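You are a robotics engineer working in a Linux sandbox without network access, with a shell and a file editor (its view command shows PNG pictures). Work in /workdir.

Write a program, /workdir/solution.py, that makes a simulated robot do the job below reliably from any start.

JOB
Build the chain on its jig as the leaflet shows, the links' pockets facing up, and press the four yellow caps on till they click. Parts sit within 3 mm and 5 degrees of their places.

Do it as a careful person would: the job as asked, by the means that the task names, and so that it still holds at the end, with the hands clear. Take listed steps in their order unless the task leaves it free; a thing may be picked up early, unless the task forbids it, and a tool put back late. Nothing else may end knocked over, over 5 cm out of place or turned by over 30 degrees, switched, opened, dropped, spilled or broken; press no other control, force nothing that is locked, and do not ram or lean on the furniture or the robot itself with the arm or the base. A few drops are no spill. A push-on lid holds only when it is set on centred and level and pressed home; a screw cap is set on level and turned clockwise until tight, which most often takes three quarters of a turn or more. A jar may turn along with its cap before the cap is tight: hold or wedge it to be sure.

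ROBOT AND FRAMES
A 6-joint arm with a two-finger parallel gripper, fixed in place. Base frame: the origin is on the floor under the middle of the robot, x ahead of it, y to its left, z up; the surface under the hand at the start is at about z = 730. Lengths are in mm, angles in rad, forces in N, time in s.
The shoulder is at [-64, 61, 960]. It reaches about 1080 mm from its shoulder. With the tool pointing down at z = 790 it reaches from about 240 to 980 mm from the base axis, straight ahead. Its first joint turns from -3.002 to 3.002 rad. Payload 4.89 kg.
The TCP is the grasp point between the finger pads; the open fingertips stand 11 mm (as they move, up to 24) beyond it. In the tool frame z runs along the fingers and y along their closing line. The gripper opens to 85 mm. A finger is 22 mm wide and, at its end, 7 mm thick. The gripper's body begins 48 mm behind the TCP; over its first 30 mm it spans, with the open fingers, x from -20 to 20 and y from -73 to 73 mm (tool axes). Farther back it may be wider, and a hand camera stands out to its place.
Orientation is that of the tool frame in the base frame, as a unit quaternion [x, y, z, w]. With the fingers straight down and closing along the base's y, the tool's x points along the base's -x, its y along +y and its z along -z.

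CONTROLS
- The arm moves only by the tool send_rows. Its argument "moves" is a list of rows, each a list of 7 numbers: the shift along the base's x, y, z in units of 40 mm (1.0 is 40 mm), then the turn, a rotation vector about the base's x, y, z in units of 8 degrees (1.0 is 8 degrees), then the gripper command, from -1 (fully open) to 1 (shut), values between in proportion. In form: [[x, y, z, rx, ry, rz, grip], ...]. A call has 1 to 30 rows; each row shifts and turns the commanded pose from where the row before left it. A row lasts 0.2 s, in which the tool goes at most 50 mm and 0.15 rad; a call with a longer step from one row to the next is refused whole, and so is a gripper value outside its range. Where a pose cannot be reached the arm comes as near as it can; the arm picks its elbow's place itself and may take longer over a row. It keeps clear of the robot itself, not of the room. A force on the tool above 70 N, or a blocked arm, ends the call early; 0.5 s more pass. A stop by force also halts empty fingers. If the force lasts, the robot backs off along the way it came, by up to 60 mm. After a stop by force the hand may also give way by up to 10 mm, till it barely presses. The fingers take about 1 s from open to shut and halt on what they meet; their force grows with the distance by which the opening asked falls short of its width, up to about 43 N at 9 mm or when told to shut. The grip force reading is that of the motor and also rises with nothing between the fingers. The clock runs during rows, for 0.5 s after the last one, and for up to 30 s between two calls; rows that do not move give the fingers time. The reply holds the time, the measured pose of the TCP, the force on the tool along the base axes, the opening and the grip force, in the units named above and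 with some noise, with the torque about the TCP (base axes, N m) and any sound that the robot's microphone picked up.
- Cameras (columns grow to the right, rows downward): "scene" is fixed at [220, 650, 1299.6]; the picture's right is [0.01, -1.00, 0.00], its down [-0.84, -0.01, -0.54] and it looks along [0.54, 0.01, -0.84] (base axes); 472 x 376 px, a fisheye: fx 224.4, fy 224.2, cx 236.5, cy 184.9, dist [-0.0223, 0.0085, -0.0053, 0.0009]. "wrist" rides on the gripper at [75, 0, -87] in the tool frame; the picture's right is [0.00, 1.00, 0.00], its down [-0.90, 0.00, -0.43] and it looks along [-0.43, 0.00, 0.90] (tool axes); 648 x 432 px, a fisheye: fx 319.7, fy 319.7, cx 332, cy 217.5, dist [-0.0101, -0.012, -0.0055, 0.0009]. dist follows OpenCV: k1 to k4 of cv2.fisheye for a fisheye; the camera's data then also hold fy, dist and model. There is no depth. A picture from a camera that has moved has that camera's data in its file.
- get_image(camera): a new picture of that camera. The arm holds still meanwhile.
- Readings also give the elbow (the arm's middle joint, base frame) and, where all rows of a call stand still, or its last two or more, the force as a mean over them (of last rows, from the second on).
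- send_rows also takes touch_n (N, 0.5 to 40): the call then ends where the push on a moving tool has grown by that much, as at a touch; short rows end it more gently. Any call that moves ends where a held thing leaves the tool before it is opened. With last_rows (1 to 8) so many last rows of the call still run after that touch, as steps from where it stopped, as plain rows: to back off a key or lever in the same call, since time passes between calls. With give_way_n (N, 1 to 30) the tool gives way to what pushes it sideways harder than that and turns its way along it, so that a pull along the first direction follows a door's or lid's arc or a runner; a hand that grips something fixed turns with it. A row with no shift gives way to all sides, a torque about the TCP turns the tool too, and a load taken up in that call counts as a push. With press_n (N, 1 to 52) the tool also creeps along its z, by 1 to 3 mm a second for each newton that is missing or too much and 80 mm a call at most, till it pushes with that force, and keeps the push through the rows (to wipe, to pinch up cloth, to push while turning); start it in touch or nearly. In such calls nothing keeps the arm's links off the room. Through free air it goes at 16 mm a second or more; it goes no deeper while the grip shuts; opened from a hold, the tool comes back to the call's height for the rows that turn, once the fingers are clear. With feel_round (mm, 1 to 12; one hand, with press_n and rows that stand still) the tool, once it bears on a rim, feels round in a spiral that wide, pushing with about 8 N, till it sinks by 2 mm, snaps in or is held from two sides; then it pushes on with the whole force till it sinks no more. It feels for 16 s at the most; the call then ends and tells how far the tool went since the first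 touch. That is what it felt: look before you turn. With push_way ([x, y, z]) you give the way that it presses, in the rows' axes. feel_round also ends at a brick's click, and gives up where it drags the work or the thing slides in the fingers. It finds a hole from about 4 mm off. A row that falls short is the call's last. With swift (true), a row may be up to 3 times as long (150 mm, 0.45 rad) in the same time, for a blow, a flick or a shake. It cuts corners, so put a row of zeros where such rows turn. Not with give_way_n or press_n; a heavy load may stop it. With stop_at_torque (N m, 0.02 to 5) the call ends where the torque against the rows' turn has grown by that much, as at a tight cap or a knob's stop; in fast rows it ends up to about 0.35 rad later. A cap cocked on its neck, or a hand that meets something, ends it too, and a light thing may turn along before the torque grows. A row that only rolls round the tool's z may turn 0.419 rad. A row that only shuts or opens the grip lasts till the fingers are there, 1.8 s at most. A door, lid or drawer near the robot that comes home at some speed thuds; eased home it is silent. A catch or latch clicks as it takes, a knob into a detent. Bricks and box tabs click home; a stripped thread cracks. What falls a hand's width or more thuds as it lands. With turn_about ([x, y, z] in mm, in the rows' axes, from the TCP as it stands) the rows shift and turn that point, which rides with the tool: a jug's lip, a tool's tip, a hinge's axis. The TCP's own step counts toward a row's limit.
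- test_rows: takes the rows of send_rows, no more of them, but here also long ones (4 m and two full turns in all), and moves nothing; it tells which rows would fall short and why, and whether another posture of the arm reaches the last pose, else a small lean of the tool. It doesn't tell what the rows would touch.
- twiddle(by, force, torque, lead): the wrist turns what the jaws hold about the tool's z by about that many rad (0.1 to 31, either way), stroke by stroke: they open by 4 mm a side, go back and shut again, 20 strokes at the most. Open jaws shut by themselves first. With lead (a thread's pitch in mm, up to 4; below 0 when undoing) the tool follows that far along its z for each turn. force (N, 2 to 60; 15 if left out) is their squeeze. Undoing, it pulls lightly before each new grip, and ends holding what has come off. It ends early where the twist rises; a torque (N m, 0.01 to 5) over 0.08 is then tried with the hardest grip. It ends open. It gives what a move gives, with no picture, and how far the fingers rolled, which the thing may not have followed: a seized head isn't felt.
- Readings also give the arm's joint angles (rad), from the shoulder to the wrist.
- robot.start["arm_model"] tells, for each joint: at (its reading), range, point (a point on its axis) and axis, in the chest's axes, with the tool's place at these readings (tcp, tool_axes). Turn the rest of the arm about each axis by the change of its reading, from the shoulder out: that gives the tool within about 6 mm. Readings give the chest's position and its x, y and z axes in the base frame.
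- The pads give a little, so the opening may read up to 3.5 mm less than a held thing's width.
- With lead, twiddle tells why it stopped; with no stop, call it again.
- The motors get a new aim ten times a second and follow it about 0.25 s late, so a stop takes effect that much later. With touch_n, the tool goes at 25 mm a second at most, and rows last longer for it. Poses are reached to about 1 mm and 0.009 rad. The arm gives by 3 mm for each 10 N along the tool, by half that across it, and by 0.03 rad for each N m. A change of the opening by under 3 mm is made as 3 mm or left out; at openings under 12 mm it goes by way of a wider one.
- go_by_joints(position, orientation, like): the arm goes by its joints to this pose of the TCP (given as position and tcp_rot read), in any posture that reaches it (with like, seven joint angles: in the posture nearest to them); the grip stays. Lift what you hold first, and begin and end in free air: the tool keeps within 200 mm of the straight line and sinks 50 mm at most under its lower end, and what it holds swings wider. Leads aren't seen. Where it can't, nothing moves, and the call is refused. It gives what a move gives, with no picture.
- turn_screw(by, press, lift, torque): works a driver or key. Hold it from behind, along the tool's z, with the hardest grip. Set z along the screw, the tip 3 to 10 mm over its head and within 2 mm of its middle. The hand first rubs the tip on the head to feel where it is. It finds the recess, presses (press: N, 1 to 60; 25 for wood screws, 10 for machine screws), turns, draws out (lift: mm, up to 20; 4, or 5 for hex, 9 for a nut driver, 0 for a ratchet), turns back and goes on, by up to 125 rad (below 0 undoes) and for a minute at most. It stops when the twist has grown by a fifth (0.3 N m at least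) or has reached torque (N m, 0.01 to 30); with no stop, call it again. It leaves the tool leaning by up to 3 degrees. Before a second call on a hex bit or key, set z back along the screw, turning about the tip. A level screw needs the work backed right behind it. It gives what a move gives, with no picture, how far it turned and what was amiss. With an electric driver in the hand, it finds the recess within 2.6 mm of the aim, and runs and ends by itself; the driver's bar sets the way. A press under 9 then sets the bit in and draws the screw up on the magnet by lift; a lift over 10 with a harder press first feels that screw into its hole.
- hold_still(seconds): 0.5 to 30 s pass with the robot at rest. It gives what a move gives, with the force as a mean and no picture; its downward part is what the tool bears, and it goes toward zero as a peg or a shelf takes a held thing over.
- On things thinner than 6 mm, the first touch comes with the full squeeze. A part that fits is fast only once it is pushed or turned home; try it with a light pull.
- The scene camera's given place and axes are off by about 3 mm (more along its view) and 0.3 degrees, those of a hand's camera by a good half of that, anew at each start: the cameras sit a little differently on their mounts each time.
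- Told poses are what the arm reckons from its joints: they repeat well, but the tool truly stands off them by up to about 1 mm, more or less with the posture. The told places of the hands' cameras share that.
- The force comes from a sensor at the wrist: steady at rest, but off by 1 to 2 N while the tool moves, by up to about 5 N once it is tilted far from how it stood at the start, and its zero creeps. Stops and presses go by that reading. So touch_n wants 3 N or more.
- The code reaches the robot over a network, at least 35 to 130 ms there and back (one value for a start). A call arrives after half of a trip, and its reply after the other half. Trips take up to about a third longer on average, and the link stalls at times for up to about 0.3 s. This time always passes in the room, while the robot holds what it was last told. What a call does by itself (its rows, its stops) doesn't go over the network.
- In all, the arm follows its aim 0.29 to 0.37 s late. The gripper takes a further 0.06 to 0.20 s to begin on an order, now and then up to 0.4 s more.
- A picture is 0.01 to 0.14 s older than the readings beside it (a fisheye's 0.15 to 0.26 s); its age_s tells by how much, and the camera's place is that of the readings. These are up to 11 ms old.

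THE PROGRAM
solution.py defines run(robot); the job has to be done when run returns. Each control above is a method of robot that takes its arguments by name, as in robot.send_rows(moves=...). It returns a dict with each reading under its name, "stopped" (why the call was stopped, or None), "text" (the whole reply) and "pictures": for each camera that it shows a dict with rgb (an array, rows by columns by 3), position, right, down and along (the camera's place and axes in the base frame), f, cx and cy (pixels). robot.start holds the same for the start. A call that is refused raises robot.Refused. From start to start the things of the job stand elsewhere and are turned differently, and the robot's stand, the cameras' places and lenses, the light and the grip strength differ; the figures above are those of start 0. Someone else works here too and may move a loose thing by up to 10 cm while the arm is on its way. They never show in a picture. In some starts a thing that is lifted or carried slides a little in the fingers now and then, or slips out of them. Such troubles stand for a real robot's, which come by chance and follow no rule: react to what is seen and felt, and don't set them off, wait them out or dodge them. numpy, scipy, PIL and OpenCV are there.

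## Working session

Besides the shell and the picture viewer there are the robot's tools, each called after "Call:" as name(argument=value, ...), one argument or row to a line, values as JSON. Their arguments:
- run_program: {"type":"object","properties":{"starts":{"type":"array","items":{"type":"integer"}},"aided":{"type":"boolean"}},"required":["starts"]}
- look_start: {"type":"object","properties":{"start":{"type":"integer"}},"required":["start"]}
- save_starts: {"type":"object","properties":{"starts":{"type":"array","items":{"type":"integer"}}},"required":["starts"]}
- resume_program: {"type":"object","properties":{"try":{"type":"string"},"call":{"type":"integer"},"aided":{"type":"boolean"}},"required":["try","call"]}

Start 0 reads:
time_s: 0.0
position: [138.7, 464.7, 992.2]
tcp_rot: [0.0, 1.0, 0.0, 0.0]
contact_force: [0.0, 0.0, 0.0]
ft_torque: [0.0, 0.0, 0.0]
grip_width: 85.1
gripper_force: 0.1
joint angles: [1.115, -0.023, 0.0, 1.99, 1.965, 1.571, 1.115]
elbow: [48.9, -6.1, 1384.9]
chest position: [-0.0, -0.0, 959.9]
chest axes: [[1.0, 0.0, 0.0], [0.0, 1.0, 0.0], [0.0, 0.0, 1.0]]
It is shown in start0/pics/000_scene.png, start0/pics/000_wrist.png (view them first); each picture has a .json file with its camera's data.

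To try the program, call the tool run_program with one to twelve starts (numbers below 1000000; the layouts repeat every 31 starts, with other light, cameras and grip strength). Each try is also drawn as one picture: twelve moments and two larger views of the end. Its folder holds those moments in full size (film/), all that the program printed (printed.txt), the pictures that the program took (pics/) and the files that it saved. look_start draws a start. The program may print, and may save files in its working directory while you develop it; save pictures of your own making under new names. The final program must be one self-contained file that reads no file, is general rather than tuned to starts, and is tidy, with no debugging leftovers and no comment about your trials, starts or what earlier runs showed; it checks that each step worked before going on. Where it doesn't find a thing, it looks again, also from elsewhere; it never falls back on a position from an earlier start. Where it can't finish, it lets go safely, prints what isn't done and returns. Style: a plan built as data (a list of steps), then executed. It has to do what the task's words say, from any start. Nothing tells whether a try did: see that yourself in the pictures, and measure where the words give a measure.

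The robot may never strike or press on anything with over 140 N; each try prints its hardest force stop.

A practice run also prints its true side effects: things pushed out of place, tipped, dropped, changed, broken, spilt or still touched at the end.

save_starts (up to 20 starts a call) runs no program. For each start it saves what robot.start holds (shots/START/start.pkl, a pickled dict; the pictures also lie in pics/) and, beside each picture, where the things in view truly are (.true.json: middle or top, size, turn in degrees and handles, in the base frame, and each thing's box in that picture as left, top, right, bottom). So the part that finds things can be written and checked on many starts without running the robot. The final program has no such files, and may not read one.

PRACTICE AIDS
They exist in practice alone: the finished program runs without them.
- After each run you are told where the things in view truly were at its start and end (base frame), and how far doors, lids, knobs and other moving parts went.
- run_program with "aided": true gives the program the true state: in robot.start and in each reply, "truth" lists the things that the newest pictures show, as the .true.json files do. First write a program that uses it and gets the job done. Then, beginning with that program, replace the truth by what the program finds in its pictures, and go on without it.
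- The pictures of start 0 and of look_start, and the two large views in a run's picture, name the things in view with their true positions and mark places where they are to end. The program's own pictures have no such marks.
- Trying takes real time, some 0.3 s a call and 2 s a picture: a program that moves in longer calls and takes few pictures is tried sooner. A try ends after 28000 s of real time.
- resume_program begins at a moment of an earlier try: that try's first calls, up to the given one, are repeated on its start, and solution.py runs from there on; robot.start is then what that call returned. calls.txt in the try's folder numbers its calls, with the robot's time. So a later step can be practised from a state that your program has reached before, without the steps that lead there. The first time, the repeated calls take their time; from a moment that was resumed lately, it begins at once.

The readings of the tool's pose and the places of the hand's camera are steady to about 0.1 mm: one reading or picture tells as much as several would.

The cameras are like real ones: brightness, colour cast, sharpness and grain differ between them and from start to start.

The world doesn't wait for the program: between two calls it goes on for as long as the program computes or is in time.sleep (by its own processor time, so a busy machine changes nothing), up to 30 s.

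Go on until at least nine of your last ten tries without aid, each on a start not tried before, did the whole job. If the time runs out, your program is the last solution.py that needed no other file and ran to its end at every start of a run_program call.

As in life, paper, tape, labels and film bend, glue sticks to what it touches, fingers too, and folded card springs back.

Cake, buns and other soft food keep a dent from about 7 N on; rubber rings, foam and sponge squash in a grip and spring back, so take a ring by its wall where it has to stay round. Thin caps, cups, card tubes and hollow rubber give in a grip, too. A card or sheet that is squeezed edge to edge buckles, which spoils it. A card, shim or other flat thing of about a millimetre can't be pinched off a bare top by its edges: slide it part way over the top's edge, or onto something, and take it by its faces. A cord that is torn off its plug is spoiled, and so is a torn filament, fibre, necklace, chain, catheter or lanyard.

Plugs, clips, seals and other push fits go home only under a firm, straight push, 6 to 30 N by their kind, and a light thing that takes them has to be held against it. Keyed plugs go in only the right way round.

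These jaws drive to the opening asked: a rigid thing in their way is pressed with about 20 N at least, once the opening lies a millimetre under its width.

```bash
cd /workdir; ls -laR . | head -50; cat start0/pics/*.json; nproc; free -g; python3 -c "import cv2, numpy, scipy; print(cv2.__version__, numpy.__version__, scipy.__version__)"
```

```text
.:
total 16
drwxr-xr-x  4 agent agent 4096 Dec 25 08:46 .
drwxr-xr-x 22 root  root  4096 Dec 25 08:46 ..
drwxr-xr-x  2 agent agent 4096 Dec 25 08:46 pics
drwxr-xr-x  3 agent agent 4096 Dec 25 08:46 start0

./pics:
total 8
drwxr-xr-x 2 agent agent 4096 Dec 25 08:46 .
drwxr-xr-x 4 agent agent 4096 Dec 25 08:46 ..

./start0:
total 12
drwxr-xr-x 3 agent agent 4096 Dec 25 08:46 .
drwxr-xr-x 4 agent agent 4096 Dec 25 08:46 ..
drwxr-xr-x 2 agent agent 4096 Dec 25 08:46 pics

./start0/pics:
total 616
drwxr-xr-x 2 agent agent   4096 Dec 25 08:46 .
drwxr-xr-x 3 agent agent   4096 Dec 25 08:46 ..
-rw-r--r-- 1 agent agent    273 Jan  1  1970 000_scene.json
-rw-r--r-- 1 agent agent 218413 Jan  1  1970 000_scene.png
-rw-r--r-- 1 agent agent    269 Jan  1  1970 000_wrist.json
-rw-r--r-- 1 agent agent 389189 Jan  1  1970 000_wrist.png
{"position": [220.0, 650.0, 1299.6], "right": [0.0125, -0.9999, 0.0], "down": [-0.8405, -0.0105, -0.5417], "along": [0.5417, 0.0068, -0.8406], "f": 224.4, "cx": 236.5, "cy": 184.9, "fy": 224.2, "dist": [-0.0223, 0.0085, -0.0053, 0.0009], "model": "fisheye", "age_s": 0.168}{"position": [63.9, 465.6, 1078.9], "right": [-0.0008, 1.0, 0.0007], "down": [0.9022, 0.0005, 0.4312], "along": [0.4312, 0.0009, -0.9022], "f": 319.7, "cx": 332.0, "cy": 217.5, "fy": 319.7, "dist": [-0.0101, -0.012, -0.0055, 0.0009], "model": "fisheye", "age_s": 0.238}2
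               total        used        free      shared  buff/cache   available
Mem:               3           0           3           0           0           3
Swap:              0           0           0
4.12.0 2.3.5 1.16.1
```

View /workdir/start0/pics/000_scene.png

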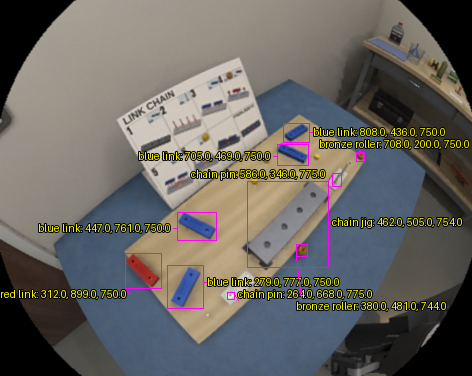

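View /workdir/start0/pics/000_wrist.png

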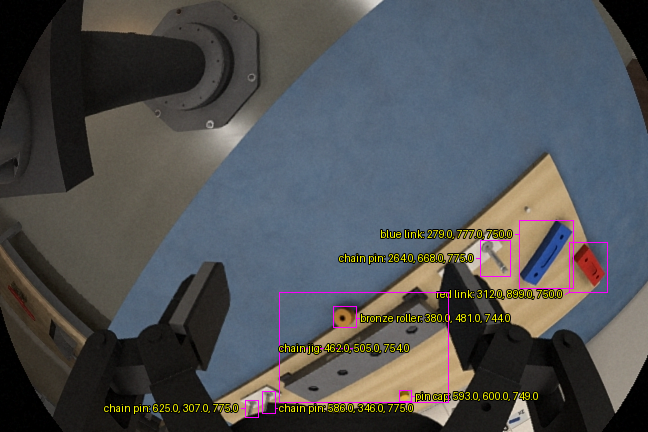

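Call:
save_starts(
  starts=[0,1,2,3,4,5,6,7,8,9,10,11,12,13,14,15,16,17,18,19],
)

```text
shots/0: start.pkl, pics/000_scene.true.json, pics/000_wrist.true.json
shots/1: start.pkl, pics/000_scene.true.json, pics/000_wrist.true.json
shots/2: start.pkl, pics/000_scene.true.json, pics/000_wrist.true.json
shots/3: start.pkl, pics/000_scene.true.json, pics/000_wrist.true.json
shots/4: start.pkl, pics/000_scene.true.json, pics/000_wrist.true.json
shots/5: start.pkl, pics/000_scene.true.json, pics/000_wrist.true.json
shots/6: start.pkl, pics/000_scene.true.json, pics/000_wrist.true.json
shots/7: start.pkl, pics/000_scene.true.json, pics/000_wrist.true.json
shots/8: start.pkl, pics/000_scene.true.json, pics/000_wrist.true.json
shots/9: start.pkl, pics/000_scene.true.json, pics/000_wrist.true.json
shots/10: start.pkl, pics/000_scene.true.json, pics/000_wrist.true.json
shots/11: start.pkl, pics/000_scene.true.json, pics/000_wrist.true.json
shots/12: start.pkl, pics/000_scene.true.json, pics/000_wrist.true.json
shots/13: start.pkl, pics/000_scene.true.json, pics/000_wrist.true.json
shots/14: start.pkl, pics/000_scene.true.json, pics/000_wrist.true.json
shots/15: start.pkl, pics/000_scene.true.json, pics/000_wrist.true.json
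shots/16: start.pkl, pics/000_scene.true.json, pics/000_wrist.true.json
shots/17: start.pkl, pics/000_scene.true.json, pics/000_wrist.true.json
shots/18: start.pkl, pics/000_scene.true.json, pics/000_wrist.true.json
shots/19: start.pkl, pics/000_scene.true.json, pics/000_wrist.true.json
```

Call:
look_start(
  start=1,
)

```text
time_s: 0.0
position: [446.1, 336.5, 1044.0]
tcp_rot: [-0.001, 1.0, 0.0, 0.0]
contact_force: [0.0, 0.0, 0.0]
ft_torque: [0.0, 0.0, 0.0]
grip_width: 85.0
gripper_force: 0.1
joint angles: [0.452, 0.035, 0.0, 1.789, 1.824, 1.571, 0.45]
elbow: [71.1, 13.1, 1385.0]
chest position: [-0.1, 0.0, 960.0]
chest axes: [[1.0, 0.0002, 0.0], [-0.0002, 1.0, 0.0], [0.0, 0.0, 1.0]]
pictures: runs/002_start1/pics/000_scene.png, runs/002_start1/pics/000_wrist.png
```

```bash
cd /workdir; ls -R shots/0 runs; cat shots/0/pics/000_scene.true.json; echo; cat shots/0/pics/000_wrist.true.json; python3 -c "
import pickle
d=pickle.load(open('shots/0/start.pkl','rb'))
for k,v in d.items():
    if k=='pictures':
        for c,p in v.items(): print(c,{a:(b if a!='rgb' else b.shape) for a,b in p.items()})
    else: print(k,v)
"
```

```text
runs:
002_start1

runs/002_start1:
pics

runs/002_start1/pics:
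000_scene.json
000_scene.png
000_wrist.json
000_wrist.png

shots/0:
pics
start.pkl

shots/0/pics:
000_scene.json
000_scene.png
000_scene.true.json
000_wrist.json
000_wrist.png
000_wrist.true.json
{"time_s": 0.0, "things": [{"name": "chain pin", "centre": [264.0, 668.0, 775.0], "size": [16.0, 16.0, 65.0], "yaw": -45.0, "tilt": 0, "foot_top_z": [742.0, 807.0], "box": [227, 292, 234, 299]}, {"name": "chain pin", "centre": [586.0, 346.0, 775.0], "size": [16.0, 16.0, 65.0], "yaw": -45.0, "tilt": 0, "foot_top_z": [742.0, 807.0], "box": [332, 173, 341, 186]}, {"name": "chain pin", "centre": [625.0, 307.0, 775.0], "size": [16.0, 16.0, 65.0], "yaw": -45.0, "tilt": 0, "foot_top_z": [742.0, 807.0]}, {"name": "blue link", "centre": [279.0, 777.0, 750.0], "size": [32.0, 100.0, 16.0], "yaw": -113.0, "tilt": 0, "foot_top_z": [742.0, 758.0], "box": [167, 265, 203, 308]}, {"name": "blue link", "centre": [808.0, 436.0, 750.0], "size": [32.0, 100.0, 16.0], "yaw": 39.0, "tilt": 0, "foot_top_z": [742.0, 758.0], "box": [283, 123, 309, 142]}, {"name": "blue link", "centre": [447.0, 761.0, 750.0], "size": [32.0, 100.0, 16.0], "yaw": -27.0, "tilt": 0, "foot_top_z": [742.0, 758.0], "box": [177, 212, 216, 240]}, {"name": "blue link", "centre": [705.0, 469.0, 750.0], "size": [32.0, 100.0, 16.0], "yaw": 149.0, "tilt": 0, "foot_top_z": [742.0, 758.0], "box": [277, 144, 308, 165]}, {"name": "red link", "centre": [312.0, 899.0, 750.0], "size": [32.0, 100.0, 16.0], "yaw": -35.0, "tilt": 0, "foot_top_z": [742.0, 758.0], "box": [125, 253, 161, 288]}, {"name": "bronze roller", "centre": [380.0, 481.0, 744.0], "size": [28.0, 28.0, 16.0], "yaw": 123.0, "tilt": 36, "foot_top_z": [728.0, 761.0], "box": [296, 244, 307, 256]}, {"name": "bronze roller", "centre": [708.0, 200.0, 750.0], "size": [28.0, 28.0, 16.0],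 "yaw": 10.0, "tilt": 0, "foot_top_z": [742.0, 758.0], "box": [356, 152, 364, 161]}, {"name": "pin cap", "centre": [593.0, 600.0, 749.0], "size": [18.0, 18.0, 14.0], "yaw": 145.0, "tilt": 0, "foot_top_z": [742.0, 756.0]}, {"name": "chain jig", "centre": [462.0, 505.0, 754.0], "size": [280.0, 70.0, 24.0], "yaw": -45.0, "tilt": 0, "foot_top_z": [742.0, 766.0], "box": [247, 181, 328, 267]}]}
{"time_s": 0.0, "things": [{"name": "chain pin", "centre": [264.0, 668.0, 775.0], "size": [16.0, 16.0, 65.0], "yaw": -45.0, "tilt": 0, "foot_top_z": [742.0, 807.0], "box": [480, 240, 510, 276]}, {"name": "chain pin", "centre": [586.0, 346.0, 775.0], "size": [16.0, 16.0, 65.0], "yaw": -45.0, "tilt": 0, "foot_top_z": [742.0, 807.0], "box": [262, 391, 275, 413]}, {"name": "chain pin", "centre": [625.0, 307.0, 775.0], "size": [16.0, 16.0, 65.0], "yaw": -45.0, "tilt": 0, "foot_top_z": [742.0, 807.0], "box": [245, 400, 258, 417]}, {"name": "blue link", "centre": [279.0, 777.0, 750.0], "size": [32.0, 100.0, 16.0], "yaw": -113.0, "tilt": 0, "foot_top_z": [742.0, 758.0], "box": [519, 220, 573, 288]}, {"name": "blue link", "centre": [808.0, 436.0, 750.0], "size": [32.0, 100.0, 16.0], "yaw": 39.0, "tilt": 0, "foot_top_z": [742.0, 758.0]}, {"name": "blue link", "centre": [447.0, 761.0, 750.0], "size": [32.0, 100.0, 16.0], "yaw": -27.0, "tilt": 0, "foot_top_z": [742.0, 758.0]}, {"name": "blue link", "centre": [705.0, 469.0, 750.0], "size": [32.0, 100.0, 16.0], "yaw": 149.0, "tilt": 0, "foot_top_z": [742.0, 758.0]}, {"name": "red link", "centre": [312.0, 899.0, 750.0], "size": [32.0, 100.0, 16.0], "yaw": -35.0, "tilt": 0, "foot_top_z": [742.0, 758.0], "box": [569, 242, 607, 292]}, {"name": "bronze roller", "centre": [380.0, 481.0, 744.0], "size": [28.0, 28.0, 16.0], "yaw": 123.0, "tilt": 36, "foot_top_z":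 [728.0, 761.0], "box": [333, 306, 356, 327]}, {"name": "bronze roller", "centre": [708.0, 200.0, 750.0], "size": [28.0, 28.0, 16.0], "yaw": 10.0, "tilt": 0, "foot_top_z": [742.0, 758.0]}, {"name": "pin cap", "centre": [593.0, 600.0, 749.0], "size": [18.0, 18.0, 14.0], "yaw": 145.0, "tilt": 0, "foot_top_z": [742.0, 756.0], "box": [399, 390, 411, 401]}, {"name": "chain jig", "centre": [462.0, 505.0, 754.0], "size": [280.0, 70.0, 24.0], "yaw": -45.0, "tilt": 0, "foot_top_z": [742.0, 766.0], "box": [279, 292, 448, 402]}]}stopped None
text time_s: 0.0
position: [138.7, 464.7, 992.2]
tcp_rot: [0.0, 1.0, 0.0, 0.0]
contact_force: [0.0, 0.0, 0.0]
ft_torque: [0.0, 0.0, 0.0]
grip_width: 85.1
gripper_force: 0.1
joint angles: [1.115, -0.023, 0.0, 1.99, 1.965, 1.571, 1.115]
elbow: [48.9, -6.1, 1384.9]
chest position: [-0.0, -0.0, 959.9]
chest axes: [[1.0, 0.0, 0.0], [0.0, 1.0, 0.0], [0.0, 0.0, 1.0]]
time_s 0.0
position [138.7, 464.7, 992.2]
tcp_rot [0.0, 1.0, 0.0, 0.0]
contact_force [0.0, 0.0, 0.0]
ft_torque [0.0, 0.0, 0.0]
grip_width 85.1
gripper_force 0.1
joint angles [1.115, -0.023, 0.0, 1.99, 1.965, 1.571, 1.115]
elbow [48.9, -6.1, 1384.9]
chest position [-0.0, -0.0, 959.9]
chest axes [[1.0, 0.0, 0.0], [0.0, 1.0, 0.0], [0.0, 0.0, 1.0]]
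scene {'position': array([ 220. ,  650. , 1299.6]), 'right': array([ 0.0125, -0.9999,  0.    ]), 'down': array([-0.8405, -0.0105, -0.5417]), 'along': array([ 0.5417,  0.0068, -0.8406]), 'f': 224.4, 'cx': 236.5, 'cy': 184.9, 'fy': 224.2, 'dist': array([-0.0223,  0.0085, -0.0053,  0.0009]), 'model': 'fisheye', 'age_s': 0.168, 'rgb': (376, 472, 3)}
wrist {'position': array([  63.9,  465.6, 1078.9]), 'right': array([-8.e-04,  1.e+00,  7.e-04]), 'down': array([9.022e-01, 5.000e-04, 4.312e-01]), 'along': array([ 4.312e-01,  9.000e-04, -9.022e-01]), 'f': 319.7, 'cx': 332.0, 'cy': 217.5, 'fy': 319.7, 'dist': array([-0.0101, -0.012 , -0.0055,  0.0009]), 'model': 'fisheye', 'age_s': 0.238, 'rgb': (432, 648, 3)}
arm_model {'at': [1.11457, -0.02356, 0.0, 1.98898, 1.96559, 1.57062, 1.11492], 'range': [[-2.96706, 2.96706], [-1.65806, 1.95477], [0.0, 0.0], [0.03491, 2.86234], [-1.15192, 4.76475], [-2.96706, 2.96706], [-3.05433, 3.05433]], 'point': [[60.0, 0.0, 0.0], [-63.9, 60.8, 0.0], [-63.9, 60.8, 0.0], [49.3, -5.9, 424.9], [208.7, 319.0, 274.1], [94.7, 374.9, 274.1], [138.7, 464.7, 174.2]], 'axis': [[0.0, 0.0, 1.0], [-0.8977, 0.4405, 0.0], [0.0, 0.0, 0.0], [-0.8977, 0.4405, 0.0], [0.8977, -0.4405, 0.0], [-0.4405, -0.8977, -0.0001], [-0.0001, 0.0002, -1.0]], 'slides': [False, False, False, False, False, False, False], 'tcp': [138.7, 464.7, 32.1], 'tool_axes': [[-1.0, 0.0003, 0.0001], [0.0003, 1.0, 0.0002], [-0.0001, 0.0002, -1.0]]}
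```

View /workdir/runs/002_start1/pics/000_scene.png

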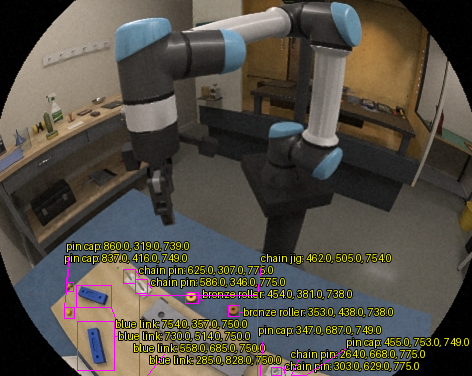

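View /workdir/runs/002_start1/pics/000_wrist.png

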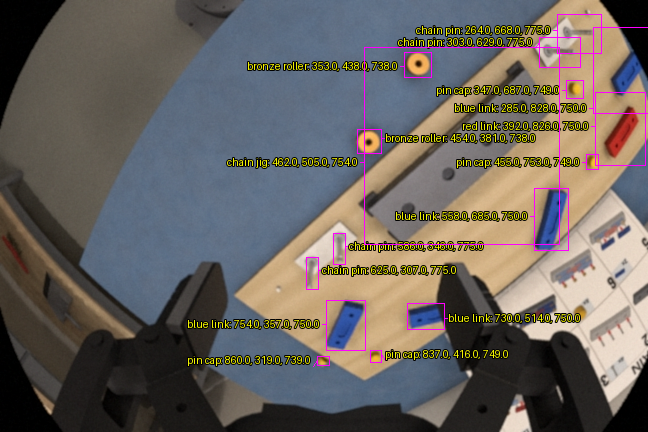

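Call:
save_starts(
  starts=[20,21,22,23,24,25,26,27,28,29,30],
)

```text
shots/20: start.pkl, pics/000_scene.true.json, pics/000_wrist.true.json
shots/21: start.pkl, pics/000_scene.true.json, pics/000_wrist.true.json
shots/22: start.pkl, pics/000_scene.true.json, pics/000_wrist.true.json
shots/23: start.pkl, pics/000_scene.true.json, pics/000_wrist.true.json
shots/24: start.pkl, pics/000_scene.true.json, pics/000_wrist.true.json
shots/25: start.pkl, pics/000_scene.true.json, pics/000_wrist.true.json
shots/26: start.pkl, pics/000_scene.true.json, pics/000_wrist.true.json
shots/27: start.pkl, pics/000_scene.true.json, pics/000_wrist.true.json
shots/28: start.pkl, pics/000_scene.true.json, pics/000_wrist.true.json
shots/29: start.pkl, pics/000_scene.true.json, pics/000_wrist.true.json
shots/30: start.pkl, pics/000_scene.true.json, pics/000_wrist.true.json
```

```bash
cd /workdir; cat > summ.py <<'E'
import json,pickle,numpy as np,cv2
for s in range(31):
    T={}
    for c in ('scene','wrist'):
        for t in json.load(open(f'shots/{s}/pics/000_{c}.true.json'))['things']:
            T[(t['name'],tuple(t['centre']))]=t
    d=pickle.load(open(f'shots/{s}/start.pkl','rb'))
    print('==',s,d['position'],d['tcp_rot'],'scene',d['pictures']['scene']['position'],d['pictures']['scene']['rgb'].shape,d['pictures']['scene']['f'], d['pictures']['wrist']['rgb'].shape,d['pictures']['wrist']['f'],d['pictures']['wrist'].get('model'))
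    print('   ',' | '.join(f"{k[0].replace('chain ','').replace('bronze ','').replace('pin cap','cap').replace(' link','')} {int(k[1][0])},{int(k[1][1])},{int(k[1][2])}"+(f" y{int(t['yaw'])}" if 'link' in k[0] or 'jig' in k[0] else '')+(f" T{t['tilt']}" if t['tilt'] else '') for k,t in sorted(T.items())))
E
python3 summ.py
```

```text
== 0 [138.7, 464.7, 992.2] [0.0, 1.0, 0.0, 0.0] scene [ 220.   650.  1299.6] (376, 472, 3) 224.4 (432, 648, 3) 319.7 fisheye
    blue 279,777,750 y-113 | blue 447,761,750 y-27 | blue 705,469,750 y149 | blue 808,436,750 y39 | roller 380,481,744 T36 | roller 708,200,750 | jig 462,505,754 y-45 | pin 264,668,775 | pin 586,346,775 | pin 625,307,775 | cap 593,600,749 | red 312,899,750 y-35
== 1 [446.1, 336.5, 1044.0] [-0.001, 1.0, 0.0, 0.0] scene [ 400.   650.  1299.5] (376, 472, 3) 224.4 (432, 648, 3) 319.7 fisheye
    blue 285,828,750 y-134 | blue 558,685,750 y-90 | blue 730,514,750 y14 | blue 754,357,750 y73 | roller 353,438,738 | roller 454,381,738 | jig 462,505,754 y-45 | pin 264,668,775 | pin 303,629,775 | pin 586,346,775 | pin 625,307,775 | cap 347,687,749 | cap 455,753,749 | cap 837,416,749 | cap 860,319,739 T90 | red 392,826,750 y-129
== 2 [351.8, 520.9, 1059.7] [0.0, 1.0, 0.0, 0.0] scene [  50. -500. 1464.] (376, 472, 3) 224.4 (432, 648, 3) 319.7 fisheye
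    blue 351,849,750 y60 | blue 602,679,750 y-131 | blue 685,557,750 y135 | blue 746,394,750 y-13 | roller 212,740,750 | roller 792,263,750 | jig 533,505,754 y-45 | kit board 600,572,740 | pin 335,668,775 | pin 374,629,775 | pin 657,346,775 | cap 596,571,749 | cap 753,534,749 | cap 865,284,749 | cap 901,411,749 | red 471,835,750 y65
== 3 [285.4, 580.0, 1053.9] [0.0, 1.0, 0.0, 0.0] scene [  50.   500.  1303.9] (376, 472, 3) 224.4 (432, 648, 3) 319.7 fisheye
    blue 349,771,750 y-165 | blue 537,684,750 y127 | blue 738,445,750 y138 | blue 849,259,750 y139 | roller 186,715,750 | roller 655,175,738 | jig 498,470,754 y-45 | pin 300,632,775 | pin 339,593,775 | pin 622,310,775 | pin 660,272,775 | cap 479,577,749 | cap 626,500,749 | cap 793,437,749 | cap 865,361,749 | red 446,797,750 y-133
== 4 [628.1, 117.8, 1005.5] [0.001, 1.0, 0.0, 0.002] scene [ 220.   500.  1459.6] (376, 472, 3) 224.4 (432, 648, 3) 319.7 fisheye
    blue 379,877,750 y-42 | blue 480,789,750 y53 | blue 708,605,750 y17 | blue 866,393,750 y-48 | roller 371,499,738 | roller 612,286,738 | pin 300,703,775 | pin 339,664,775 | pin 621,381,775 | pin 660,342,775 | cap 431,752,749 | cap 608,651,749 | cap 800,351,749 | cap 873,460,749 | red 250,879,746 y152 T16
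== 5 [116.3, 604.7, 1090.3] [0.0, 1.0, 0.0, 0.0] scene [  50.   650.  1463.9] (376, 472, 3) 224.4 (432, 648, 3) 319.7 fisheye
    blue 538,776,750 y43 | blue 787,565,750 y-1 | blue 809,427,750 y-45 | blue 882,402,750 y100 | roller 374,747,750 | roller 844,253,750 | pin 406,668,775 | pin 445,629,775 | pin 728,346,775 | pin 767,307,775 | cap 566,660,749 | cap 685,672,749 | red 436,825,750 y126
== 6 [432.6, 427.2, 1049.4] [0.0, 1.0, 0.0, 0.0] scene [ 220.  -500.  1459.5] (376, 472, 3) 224.4 (432, 648, 3) 319.7 fisheye
    blue 492,830,750 y-118 | blue 501,712,750 y-145 | blue 748,567,750 y-153 | blue 863,291,750 y-48 | roller 299,620,738 | roller 465,433,738 | jig 533,505,754 y-45 | pin 335,668,775 | pin 374,629,775 | pin 657,346,775 | pin 696,307,775 | cap 496,624,749 | cap 647,486,749 | cap 798,349,749 | cap 867,398,749 | red 324,816,750 y-25
== 7 [548.4, 61.5, 1092.4] [0.0, 1.0, 0.0, 0.0] scene [ 400.  -500.  1299.6] (376, 472, 3) 224.4 (432, 648, 3) 319.7 fisheye
    blue 467,772,750 y-90 | blue 551,562,750 y133 | blue 752,342,750 y-45 | blue 771,468,750 y-103 | roller 212,765,744 T34 | roller 755,149,745 T40 | pin 300,632,775 | pin 339,593,775 | pin 621,311,775 | pin 660,272,775 | cap 695,518,749 | cap 704,372,749 | cap 844,426,749 | red 356,703,750 y-138
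== 8 [536.4, 163.1, 1036.8] [-0.001, 1.0, 0.003, 0.0] scene [  50.  -650.  1456.1] (376, 472, 3) 224.4 (432, 648, 3) 319.7 fisheye
    blue 359,776,750 y59 | blue 635,522,750 y29 | blue 704,622,750 y-163 | blue 870,424,750 y52 | roller 227,687,738 | roller 635,297,744 T35 | pin 300,703,775 | pin 339,664,775 | pin 621,381,775 | pin 660,342,775 | cap 462,760,749 | cap 589,690,749 | cap 858,319,737 | red 284,870,750 y27
== 9 [560.8, 21.3, 1082.9] [0.0, 1.0, -0.001, 0.001] scene [ 400.  -500.  1299.6] (376, 472, 3) 224.4 (432, 648, 3) 319.7 fisheye
    blue 406,759,750 y-45 | blue 520,690,750 y116 | blue 651,567,750 y160 | blue 788,378,750 y-45 | roller 402,469,738 | roller 544,379,738 | pin 335,668,775 | pin 374,629,775 | pin 657,346,775 | pin 696,307,775 | cap 646,677,749 | cap 720,444,749 | cap 865,388,749 | red 289,820,750 y108
== 10 [267.5, 513.7, 1009.4] [0.0, 1.0, -0.001, 0.0] scene [ 400.   650.  1299.6] (376, 472, 3) 224.4 (432, 648, 3) 319.7 fisheye
    blue 387,926,750 y-141 | blue 677,581,750 y-26 | blue 767,520,750 y-100 | blue 815,377,750 y159 | roller 388,583,738 | roller 620,371,738 | jig 533,576,754 y-45 | kit board 600,643,740 | pin 335,738,775 | pin 374,699,775 | pin 657,417,775 | pin 696,378,775 | cap 404,764,749 | cap 541,767,749 | red 321,864,750 y-111
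== 11 [556.5, 54.1, 1093.4] [0.0, 1.0, 0.0, 0.001] scene [ 220.  650. 1464.] (376, 472, 3) 224.4 (432, 648, 3) 319.7 fisheye
    blue 307,871,750 y-114 | blue 520,802,750 y64 | blue 586,690,750 y-101 | blue 805,348,749 y-113 T13 | roller 208,877,750 | roller 480,425,738 | pin 303,699,775 | pin 586,417,775 | pin 625,378,775 | cap 381,794,749 | cap 515,726,749 | cap 798,453,749 | cap 886,379,737 T180 | red 392,903,750 y46
== 12 [229.8, 374.4, 1032.8] [0.0, 1.0, 0.001, 0.001] scene [ 400.  -650.  1459.6] (376, 472, 3) 224.4 (432, 648, 3) 319.7 fisheye
    blue 372,782,750 y138 | blue 470,688,750 y151 | blue 491,564,750 y-58 | blue 698,356,750 y-66 | roller 206,554,738 | roller 495,236,738 | jig 427,470,754 y-45 | pin 229,632,775 | pin 268,593,775 | pin 551,310,775 | pin 590,272,775 | cap 621,552,749 | cap 657,514,749 | cap 752,441,749 | cap 789,311,749 | red 281,803,750 y-94
== 13 [528.9, 313.4, 1028.4] [0.0, 1.0, 0.0, 0.002] scene [  50.  -650.  1459.6] (376, 472, 3) 224.4 (432, 648, 3) 319.7 fisheye
    blue 490,776,750 y-45 | blue 613,640,750 y-35 | blue 791,380,750 y93 | blue 941,258,746 y-58 T19 | roller 346,586,738 | roller 832,208,750 | jig 604,505,754 y-45 | pin 406,668,775 | pin 445,629,775 | pin 728,346,775 | pin 767,307,775 | cap 681,623,749 | cap 733,624,749 | cap 866,327,749 | cap 941,380,749 | red 487,885,750 y-55
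== 14 [83.0, 584.3, 1025.6] [0.0, 1.0, -0.001, 0.0] scene [ 220.   650.  1299.6] (376, 472, 3) 224.4 (432, 648, 3) 319.7 fisheye
    blue 389,764,750 y34 | blue 508,692,750 y-60 | blue 574,618,750 y140 | blue 902,404,750 y-152 | roller 262,602,738 | roller 678,243,738 | pin 300,703,775 | pin 339,664,775 | pin 622,381,775 | pin 660,342,775 | cap 554,761,749 | cap 647,661,749 | cap 744,461,749 | cap 834,482,749 | red 376,904,750 y-42
== 15 [533.2, 269.7, 1024.1] [-0.001, 1.0, -0.001, 0.001] scene [ 220.  -650.  1463.9] (376, 472, 3) 224.4 (432, 648, 3) 319.7 fisheye
    blue 339,819,750 y-45 | blue 479,560,750 y-166 | blue 595,470,750 y34 | blue 806,372,750 y-135 | roller 619,323,750 | jig 392,505,754 y-45 | kit board 459,572,740 | pin 194,668,775 | pin 233,629,775 | pin 515,346,775 | pin 554,307,775 | cap 389,800,749 | cap 542,441,749 | cap 701,343,749 | cap 753,306,749 | red 234,750,750 y-9
== 16 [342.7, 432.9, 1003.9] [0.0, 1.0, 0.0, 0.0] scene [  50. -500. 1460.] (376, 472, 3) 224.4 (432, 648, 3) 319.7 fisheye
    blue 201,899,745 y-54 T20 | blue 349,745,750 y-45 | blue 631,623,750 y45 | blue 682,413,750 y-45 | roller 235,643,750 | roller 648,202,738 | jig 427,540,754 y-45 | pin 229,703,775 | pin 268,664,775 | pin 551,381,775 | pin 590,342,775 | cap 416,714,749 | cap 509,672,749 | cap 774,365,749 | cap 848,381,737 | red 307,851,750 y-41
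== 17 [131.0, 566.0, 1052.3] [-0.001, 1.0, 0.0, 0.0] scene [ 220.  -500.  1460.6] (376, 472, 3) 224.4 (432, 648, 3) 319.7 fisheye
    blue 264,830,750 y-45 | blue 288,762,750 y128 | blue 515,752,750 y21 | blue 715,523,750 y-150 | roller 143,863,750 | roller 432,428,744 T34 | jig 392,576,754 y-45 | pin 194,738,775 | pin 233,699,775 | pin 515,417,775 | pin 554,378,775 | cap 478,590,749 | cap 527,631,749 | cap 744,402,749 | red 224,923,750 y97
== 18 [523.5, 27.2, 996.3] [-0.001, 1.0, 0.0, 0.001] scene [ 220.   500.  1456.2] (376, 472, 3) 224.4 (432, 648, 3) 319.7 fisheye
    blue 247,735,750 y70 | blue 361,600,750 y139 | blue 633,545,750 y-178 | blue 788,367,750 y44 | roller 303,442,738 | roller 736,192,750 | pin 586,275,775 | pin 625,236,775 | cap 473,688,749 | cap 558,576,749 | cap 813,198,737 | red 292,794,750 y-131
== 19 [91.8, 600.6, 992.3] [0.0, 1.0, 0.0, 0.0] scene [ 400.  -500.  1459.6] (376, 472, 3) 224.4 (432, 648, 3) 319.7 fisheye
    blue 325,749,750 y-22 | blue 427,673,750 y180 | blue 583,585,750 y-14 | blue 851,407,750 y-58 | roller 237,579,738 | roller 674,312,750 | pin 264,668,775 | pin 303,629,775 | pin 586,346,775 | red 288,850,750 y81
== 20 [152.9, 494.8, 1091.3] [-0.002, 1.0, 0.0, 0.0] scene [ 220.  -650.  1459.6] (376, 472, 3) 224.4 (432, 648, 3) 319.7 fisheye
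    blue 264,830,750 y-45 | blue 286,752,750 y150 | blue 621,639,750 y14 | blue 660,410,750 y56 | roller 82,727,738 | roller 427,369,738 | jig 392,576,754 y-45 | pin 194,738,775 | pin 233,699,775 | pin 515,416,775 | pin 554,378,775 | cap 497,579,749 | cap 697,543,749 | cap 768,458,749 | red 169,896,750 y-44
== 21 [211.9, 603.5, 1081.4] [0.0, 1.0, 0.0, 0.0] scene [ 400.   650.  1459.6] (376, 472, 3) 224.4 (432, 648, 3) 319.7 fisheye
    blue 394,711,750 y-47 | blue 565,504,750 y94 | blue 655,319,750 y-27 | blue 880,270,747 y-18 T15 | roller 305,479,738 | roller 629,145,738 | jig 462,434,754 y-45 | pin 264,597,775 | pin 303,558,775 | cap 645,540,749 | cap 818,301,749 | red 242,760,750 y-124
== 22 [333.3, 495.7, 1054.4] [0.0, 1.0, 0.0, 0.0] scene [ 220.   650.  1463.9] (376, 472, 3) 224.4 (432, 648, 3) 319.7 fisheye
    blue 335,759,750 y-45 | blue 563,535,750 y-131 | blue 651,439,750 y73 | blue 858,313,746 y-59 T17 | roller 194,791,750 | roller 705,264,750 | jig 462,505,754 y-45 | kit board 530,572,740 | pin 264,668,775 | pin 303,629,775 | pin 586,346,775 | cap 641,622,749 | cap 708,372,749 | cap 712,521,749 | cap 809,368,749 | red 334,832,750 y-42
== 23 [303.8, 426.0, 1009.6] [0.0, 1.0, 0.0, 0.0] scene [ 220.   650.  1299.5] (376, 472, 3) 224.4 (432, 648, 3) 319.7 fisheye
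    blue 335,689,750 y-45 | blue 429,716,750 y-141 | blue 678,496,750 y171 | blue 793,385,750 y-99 | roller 320,455,738 | roller 663,297,750 | jig 462,434,754 y-45 | pin 264,597,775 | pin 303,558,775 | pin 586,275,775 | pin 625,236,775 | cap 480,660,749 | cap 542,467,749 | cap 822,265,749 | cap 870,299,749 | red 288,795,750 y-73
== 24 [524.1, 181.1, 1076.8] [0.0, 1.0, 0.0, 0.001] scene [ 220.   500.  1460.6] (376, 472, 3) 224.4 (432, 648, 3) 319.7 fisheye
    blue 300,795,750 y-45 | blue 455,800,750 y-143 | blue 665,556,750 y-66 | blue 827,416,750 y-105 | roller 282,705,750 | roller 400,451,738 | pin 229,703,775 | pin 268,664,775 | pin 551,381,775 | pin 590,342,775 | cap 535,629,749 | cap 554,712,749 | cap 663,450,749 | cap 789,286,737 T180 | red 307,881,750 y-59
== 25 [-70.6, 521.0, 1093.7] [-0.001, 1.0, 0.0, 0.0] scene [ 220.   500.  1303.9] (376, 472, 3) 224.4 (432, 648, 3) 319.7 fisheye
    blue 276,784,750 y-59 | blue 526,668,750 y-115 | blue 591,477,750 y108 | blue 701,302,750 y25 | roller 107,774,750 | roller 438,291,738 | pin 194,668,775 | pin 233,629,775 | pin 515,346,775 | pin 554,307,775 | cap 409,579,749 | cap 491,618,749 | red 234,854,750 y124
== 26 [351.0, 296.4, 1072.4] [0.0, 1.0, 0.0, -0.001] scene [ 400.   650.  1459.6] (376, 472, 3) 224.4 (432, 648, 3) 319.7 fisheye
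    blue 264,870,750 y134 | blue 502,727,750 y-19 | blue 694,629,750 y36 | blue 820,444,750 y51 | roller 202,684,738 | roller 555,376,744 T35 | jig 498,540,754 y-45 | pin 300,703,775 | pin 339,664,775 | pin 622,381,775 | pin 660,342,775 | cap 728,460,749 | cap 839,494,749 | cap 875,375,749 | red 420,826,750 y118
== 27 [150.2, 464.3, 1058.7] [0.0, 1.0, 0.0, 0.001] scene [ 400.   500.  1459.6] (376, 472, 3) 224.4 (432, 648, 3) 319.7 fisheye
    blue 288,758,750 y-159 | blue 650,582,750 y-170 | blue 703,426,750 y70 | blue 752,342,750 y-45 | roller 156,684,738 | roller 460,365,738 | pin 300,632,775 | pin 339,593,775 | pin 622,310,775 | pin 660,272,775 | cap 515,697,749 | cap 553,583,749 | red 459,760,750 y42
== 28 [444.0, 176.7, 1068.0] [0.0, 1.0, 0.0, 0.0] scene [ 220.  -500.  1459.6] (376, 472, 3) 224.4 (432, 648, 3) 319.7 fisheye
    blue 330,800,750 y126 | blue 385,710,750 y-45 | blue 525,671,750 y27 | blue 859,394,750 y24 | roller 173,651,738 | roller 651,182,738 | pin 264,668,775 | pin 303,629,775 | pin 586,346,775 | pin 625,307,775 | cap 529,560,749 | cap 593,466,749 | cap 827,327,749 | red 286,878,750 y-70
== 29 [156.5, 446.1, 1006.2] [0.001, 1.0, 0.001, 0.0] scene [ 220.  -650.  1459.6] (376, 472, 3) 224.4 (432, 648, 3) 319.7 fisheye
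    blue 262,796,750 y-62 | blue 457,782,750 y15 | blue 578,648,750 y73 | blue 730,474,750 y-127 | roller 123,888,744 T34 | roller 560,453,750 | jig 392,576,754 y-45 | kit board 459,643,740 | pin 194,738,775 | pin 233,699,775 | pin 515,416,775 | pin 554,378,775 | cap 612,535,749 | cap 649,393,749 | cap 700,434,749 | red 201,928,750 y96
== 30 [376.7, 323.1, 1037.3] [0.0, 1.0, 0.0, 0.0] scene [  50. -500. 1304.] (376, 472, 3) 224.4 (432, 648, 3) 319.7 fisheye
    blue 414,823,750 y-171 | blue 519,611,750 y120 | blue 600,496,750 y44 | blue 843,400,750 y127 | roller 211,759,750 | roller 479,322,738 | jig 462,505,754 y-45 | pin 264,668,775 | pin 303,629,775 | pin 586,346,775 | pin 625,307,775 | cap 402,663,749 | cap 481,769,749 | cap 741,447,749 | cap 804,269,739 T90 | red 310,853,750 y-61
```

```bash
cd /workdir; cat > mont.py <<'E'
import pickle,numpy as np,cv2,sys
ims=[]
for s in [0,2,3,4,5,6,10,11,13,14,18,21]:
    d=pickle.load(open(f'shots/{s}/start.pkl','rb'))
    im=d['pictures']['scene']['rgb'][:,:,::-1].copy()
    cv2.putText(im,str(s),(5,25),0,0.9,(0,255,255),2)
    ims.append(im)
cv2.imwrite('pics/m1.png',np.vstack([np.hstack(ims[i:i+4]) for i in range(0,12,4)]))
d=pickle.load(open(f'shots/0/start.pkl','rb'))
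im=d['pictures']['scene']['rgb'][:,:,::-1]
cv2.imwrite('pics/m2.png',cv2.resize(im[40:360,90:400],None,fx=4,fy=4,interpolation=cv2.INTER_CUBIC))
E
python3 mont.py
```

```text
(no output)
```

View /workdir/pics/m1.png

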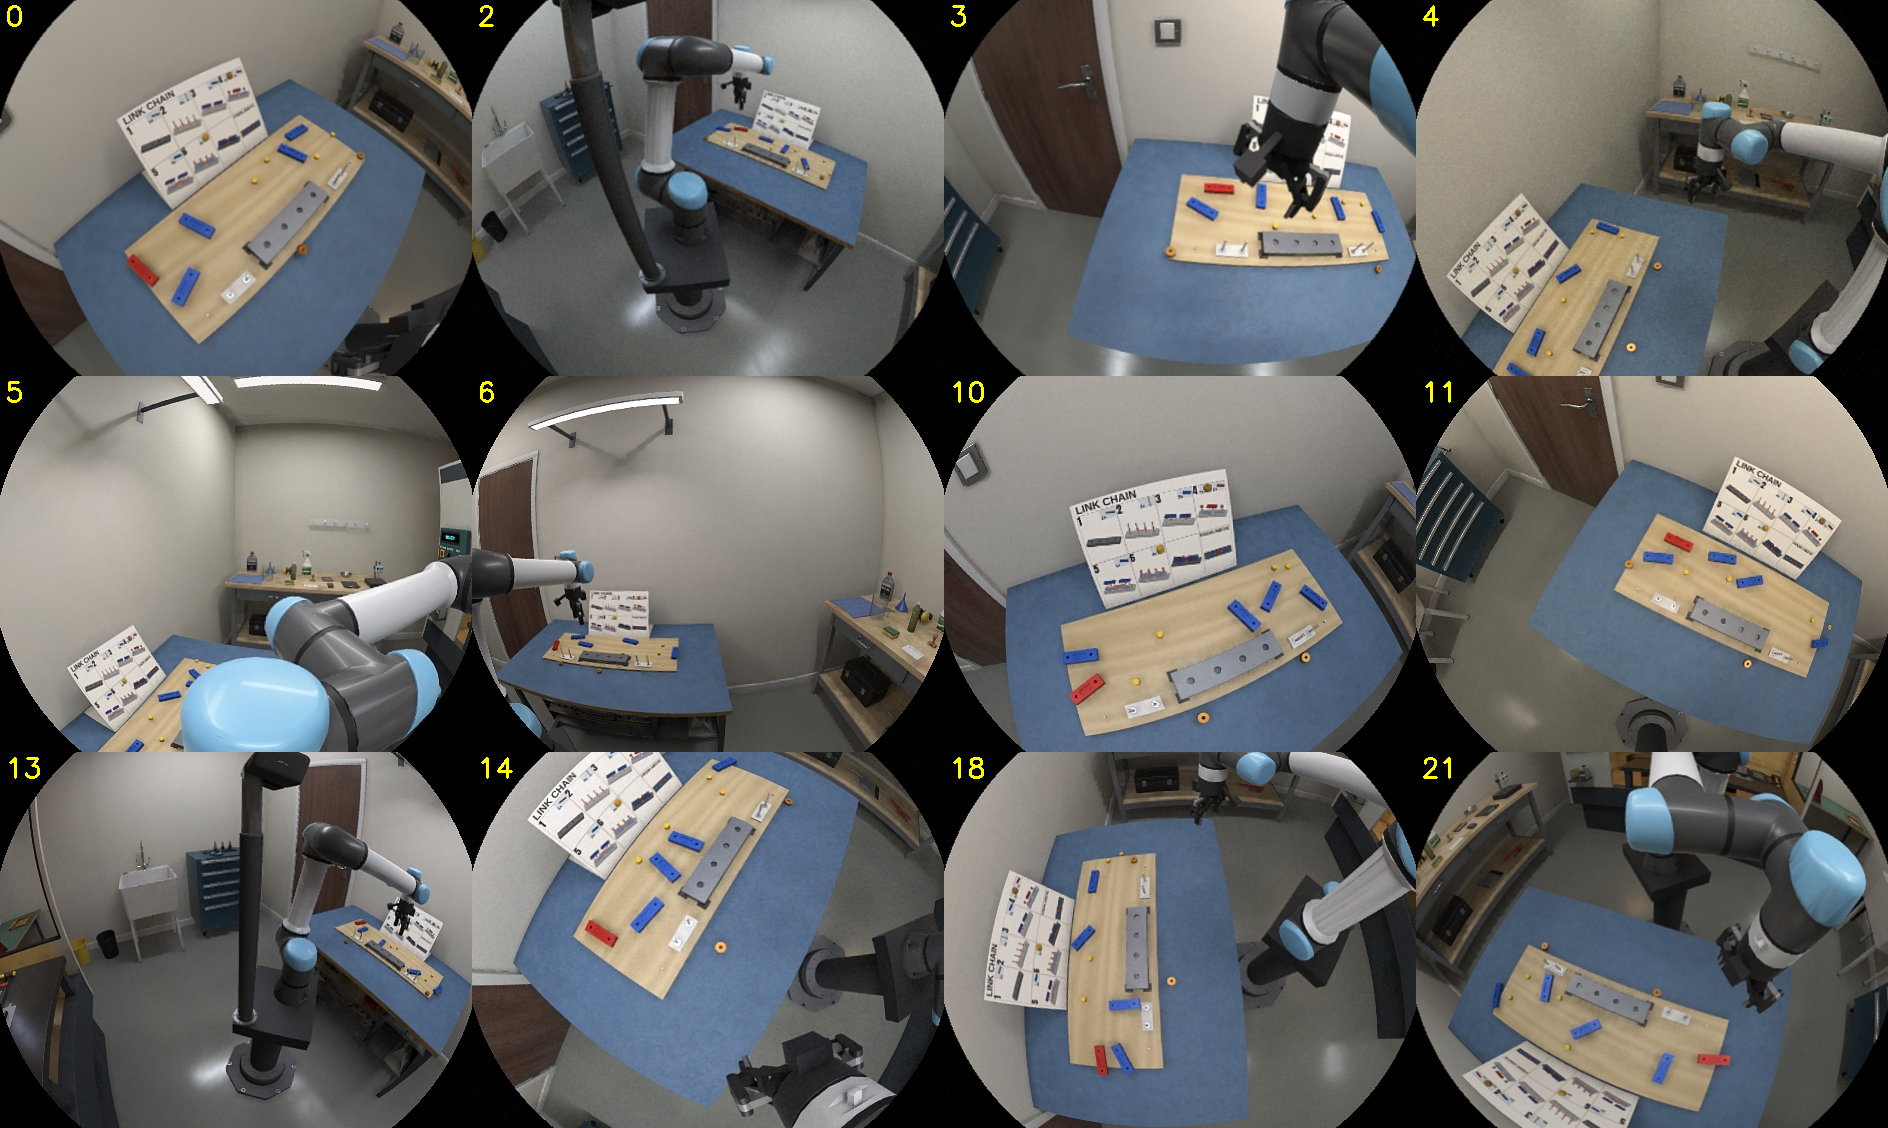

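View /workdir/pics/m2.png

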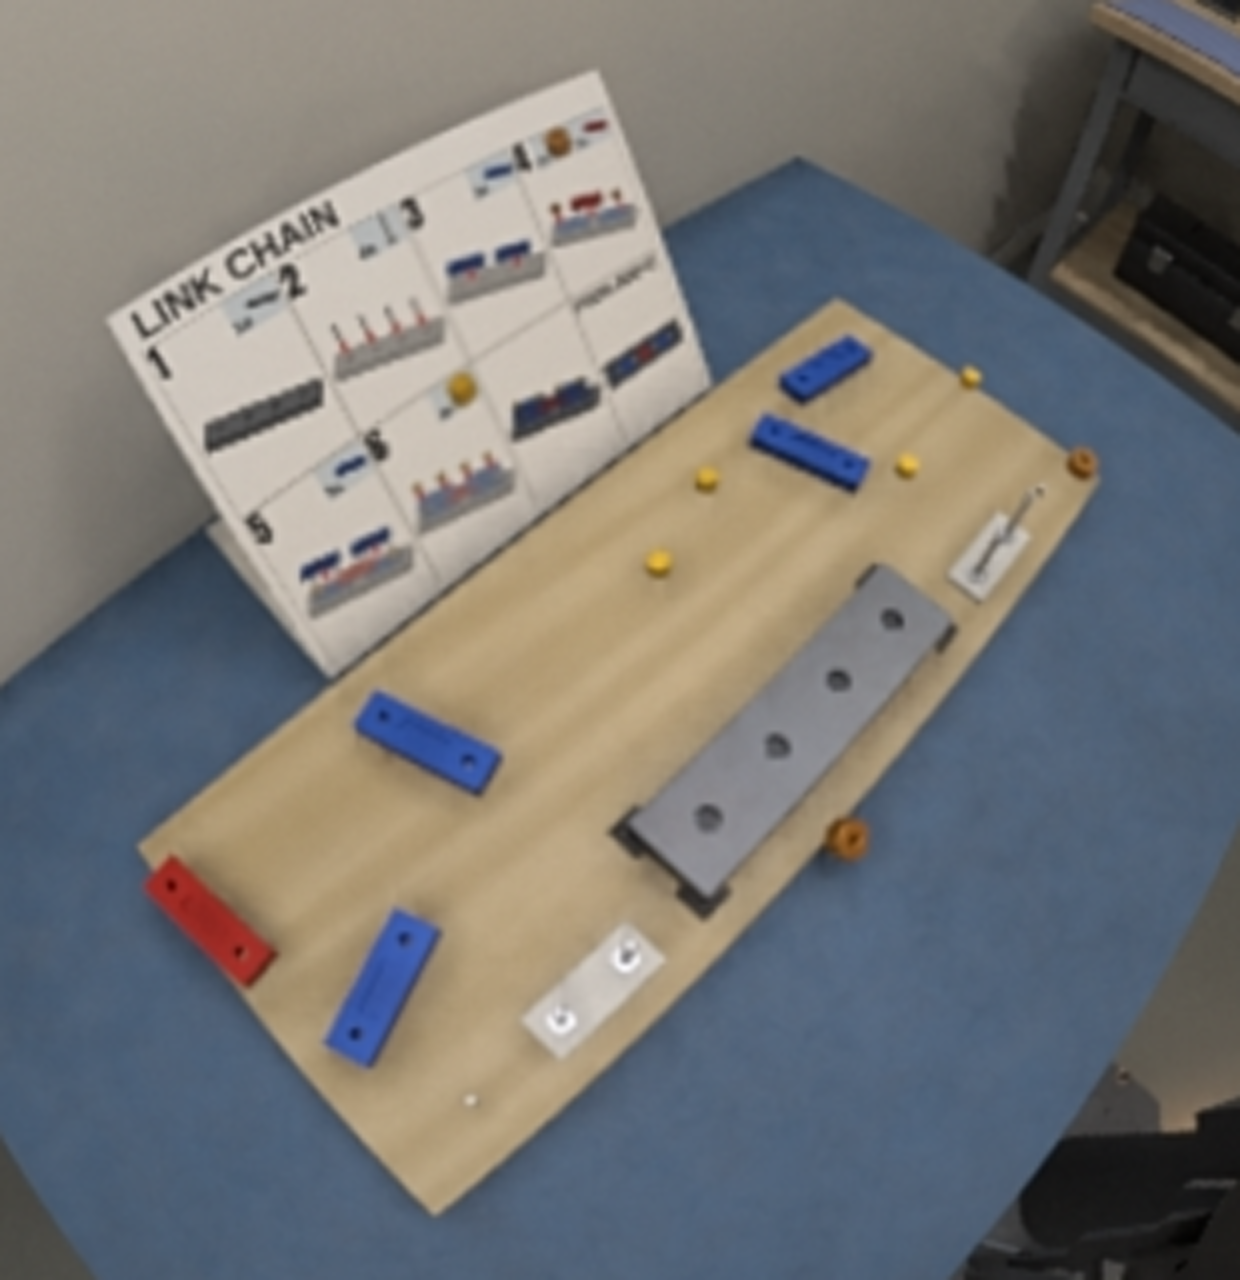

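```bash
cd /workdir; cat > base.py <<'E'
import numpy as np, cv2, pickle, json
from scipy.spatial.transform import Rotation as Rot
def down(yaw_deg):
    return Rot.from_euler('z',yaw_deg,degrees=True).as_matrix()@np.diag([-1.,1,-1])
CAM_P=np.array([75.,0,-87]); CAM_R=np.array([[0,1,0],[-0.9022,0,-0.4312],[-0.4312,0,0.9022]]).T
class Arm:
    def __init__(s,robot):
        s.r=robot; s.last=robot.start; s.g=-1; s.n=0
        s.p=np.array(s.last['position'],float); s.R=Rot.from_quat(s.last['tcp_rot']).as_matrix()
    def meas(s):
        return np.array(s.last['position'],float),Rot.from_quat(s.last['tcp_rot']).as_matrix()
    def rows(s,moves,**k):
        s.last=s.r.send_rows(moves=[[float(x) for x in m] for m in moves],**k); return s.last
    def go(s,p=None,R=None,g=None,step=45,hold=1,**k):
        p0,R0=s.meas()
        p=p0 if p is None else np.array(p,float); R=R0 if R is None else R
        if g is not None: s.g=g
        d=p-p0; rv=Rot.from_matrix(R@R0.T).as_rotvec()
        n=int(max(1,np.ceil(np.linalg.norm(d)/step),np.ceil(np.linalg.norm(rv)/0.135)))
        rows=[list(d/n/40)+list(np.degrees(rv)/n/8)+[s.g]]*n+[[0]*6+[s.g]]*hold
        for i in range(0,len(rows),30): s.rows(rows[i:i+30],**k)
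        p1,R1=s.meas()
        print('go',np.round(p,1),'err',np.round(p1-p,2),np.round(np.degrees(Rot.from_matrix(R1@R.T).as_rotvec()),2),'F',s.last['contact_force'],'w',s.last['grip_width'],s.last['stopped'],'t',s.last['time_s'],list(s.last.get('pictures',{}) or {}))
        return s.last
    def look(s,cp,target,up):
        cp=np.array(cp,float); a=np.array(target,float)-cp; a/=np.linalg.norm(a)
        dn=np.array(up,float); dn=dn-a*(a@dn); dn/=np.linalg.norm(dn)
        Rc=np.array([np.cross(dn,a),dn,a]).T
        R=Rc@CAM_R.T
        s.go(cp-R@CAM_P,R)
    def pic(s,name,cam='wrist'):
        r=s.r.get_image(camera=cam); s.last=r
        pickle.dump(r,open(f'{s.n:02d}_{name}.pkl','wb')); s.n+=1
        return r
E
cat base.py > solution.py; cat >> solution.py <<'E'
def run(robot):
    a=Arm(robot)
    J=np.array([462,505,0.]); U=np.array([1,-1,0])/2**.5; V=np.array([1,1,0])/2**.5; Z=np.array([0,0,1.])
    P=lambda u,v,z:J+U*u+V*v+Z*z
    a.go(P(0,0,1050),down(45)); print(a.last['text'])
    r=a.pic('over'); print(r['text'])
    a.go(P(0,0,1050),down(45))
    a.look(P(0,60,1080),P(0,100,742),V); a.pic('over2')
    a.look(P(0,50,1020),P(0,300,860),Z); a.pic('leaf')
    for u in (-100,0,100):
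        a.look(P(u,120,990),P(u,310,880),Z); a.pic('leaf')
    for u in (100,0,-100):
        a.look(P(u,100,930),P(u,280,800),Z); a.pic('leaf')
    a.go(P(0,0,950),down(45))
    for (x,y,z) in [(462,505,800),(586,346,830),(380,481,790),(593,600,780),(447,761,780),(312,899,780),(264,668,830)]:
        p,_=a.meas(); a.go([p[0],p[1],880]); a.go([x,y,880],down(45)); a.go([x,y,z],down(45)); a.pic('part')
    p,_=a.meas(); a.go([p[0],p[1],950]); a.pic('sc','scene')
E
```

```text
(no output)
```

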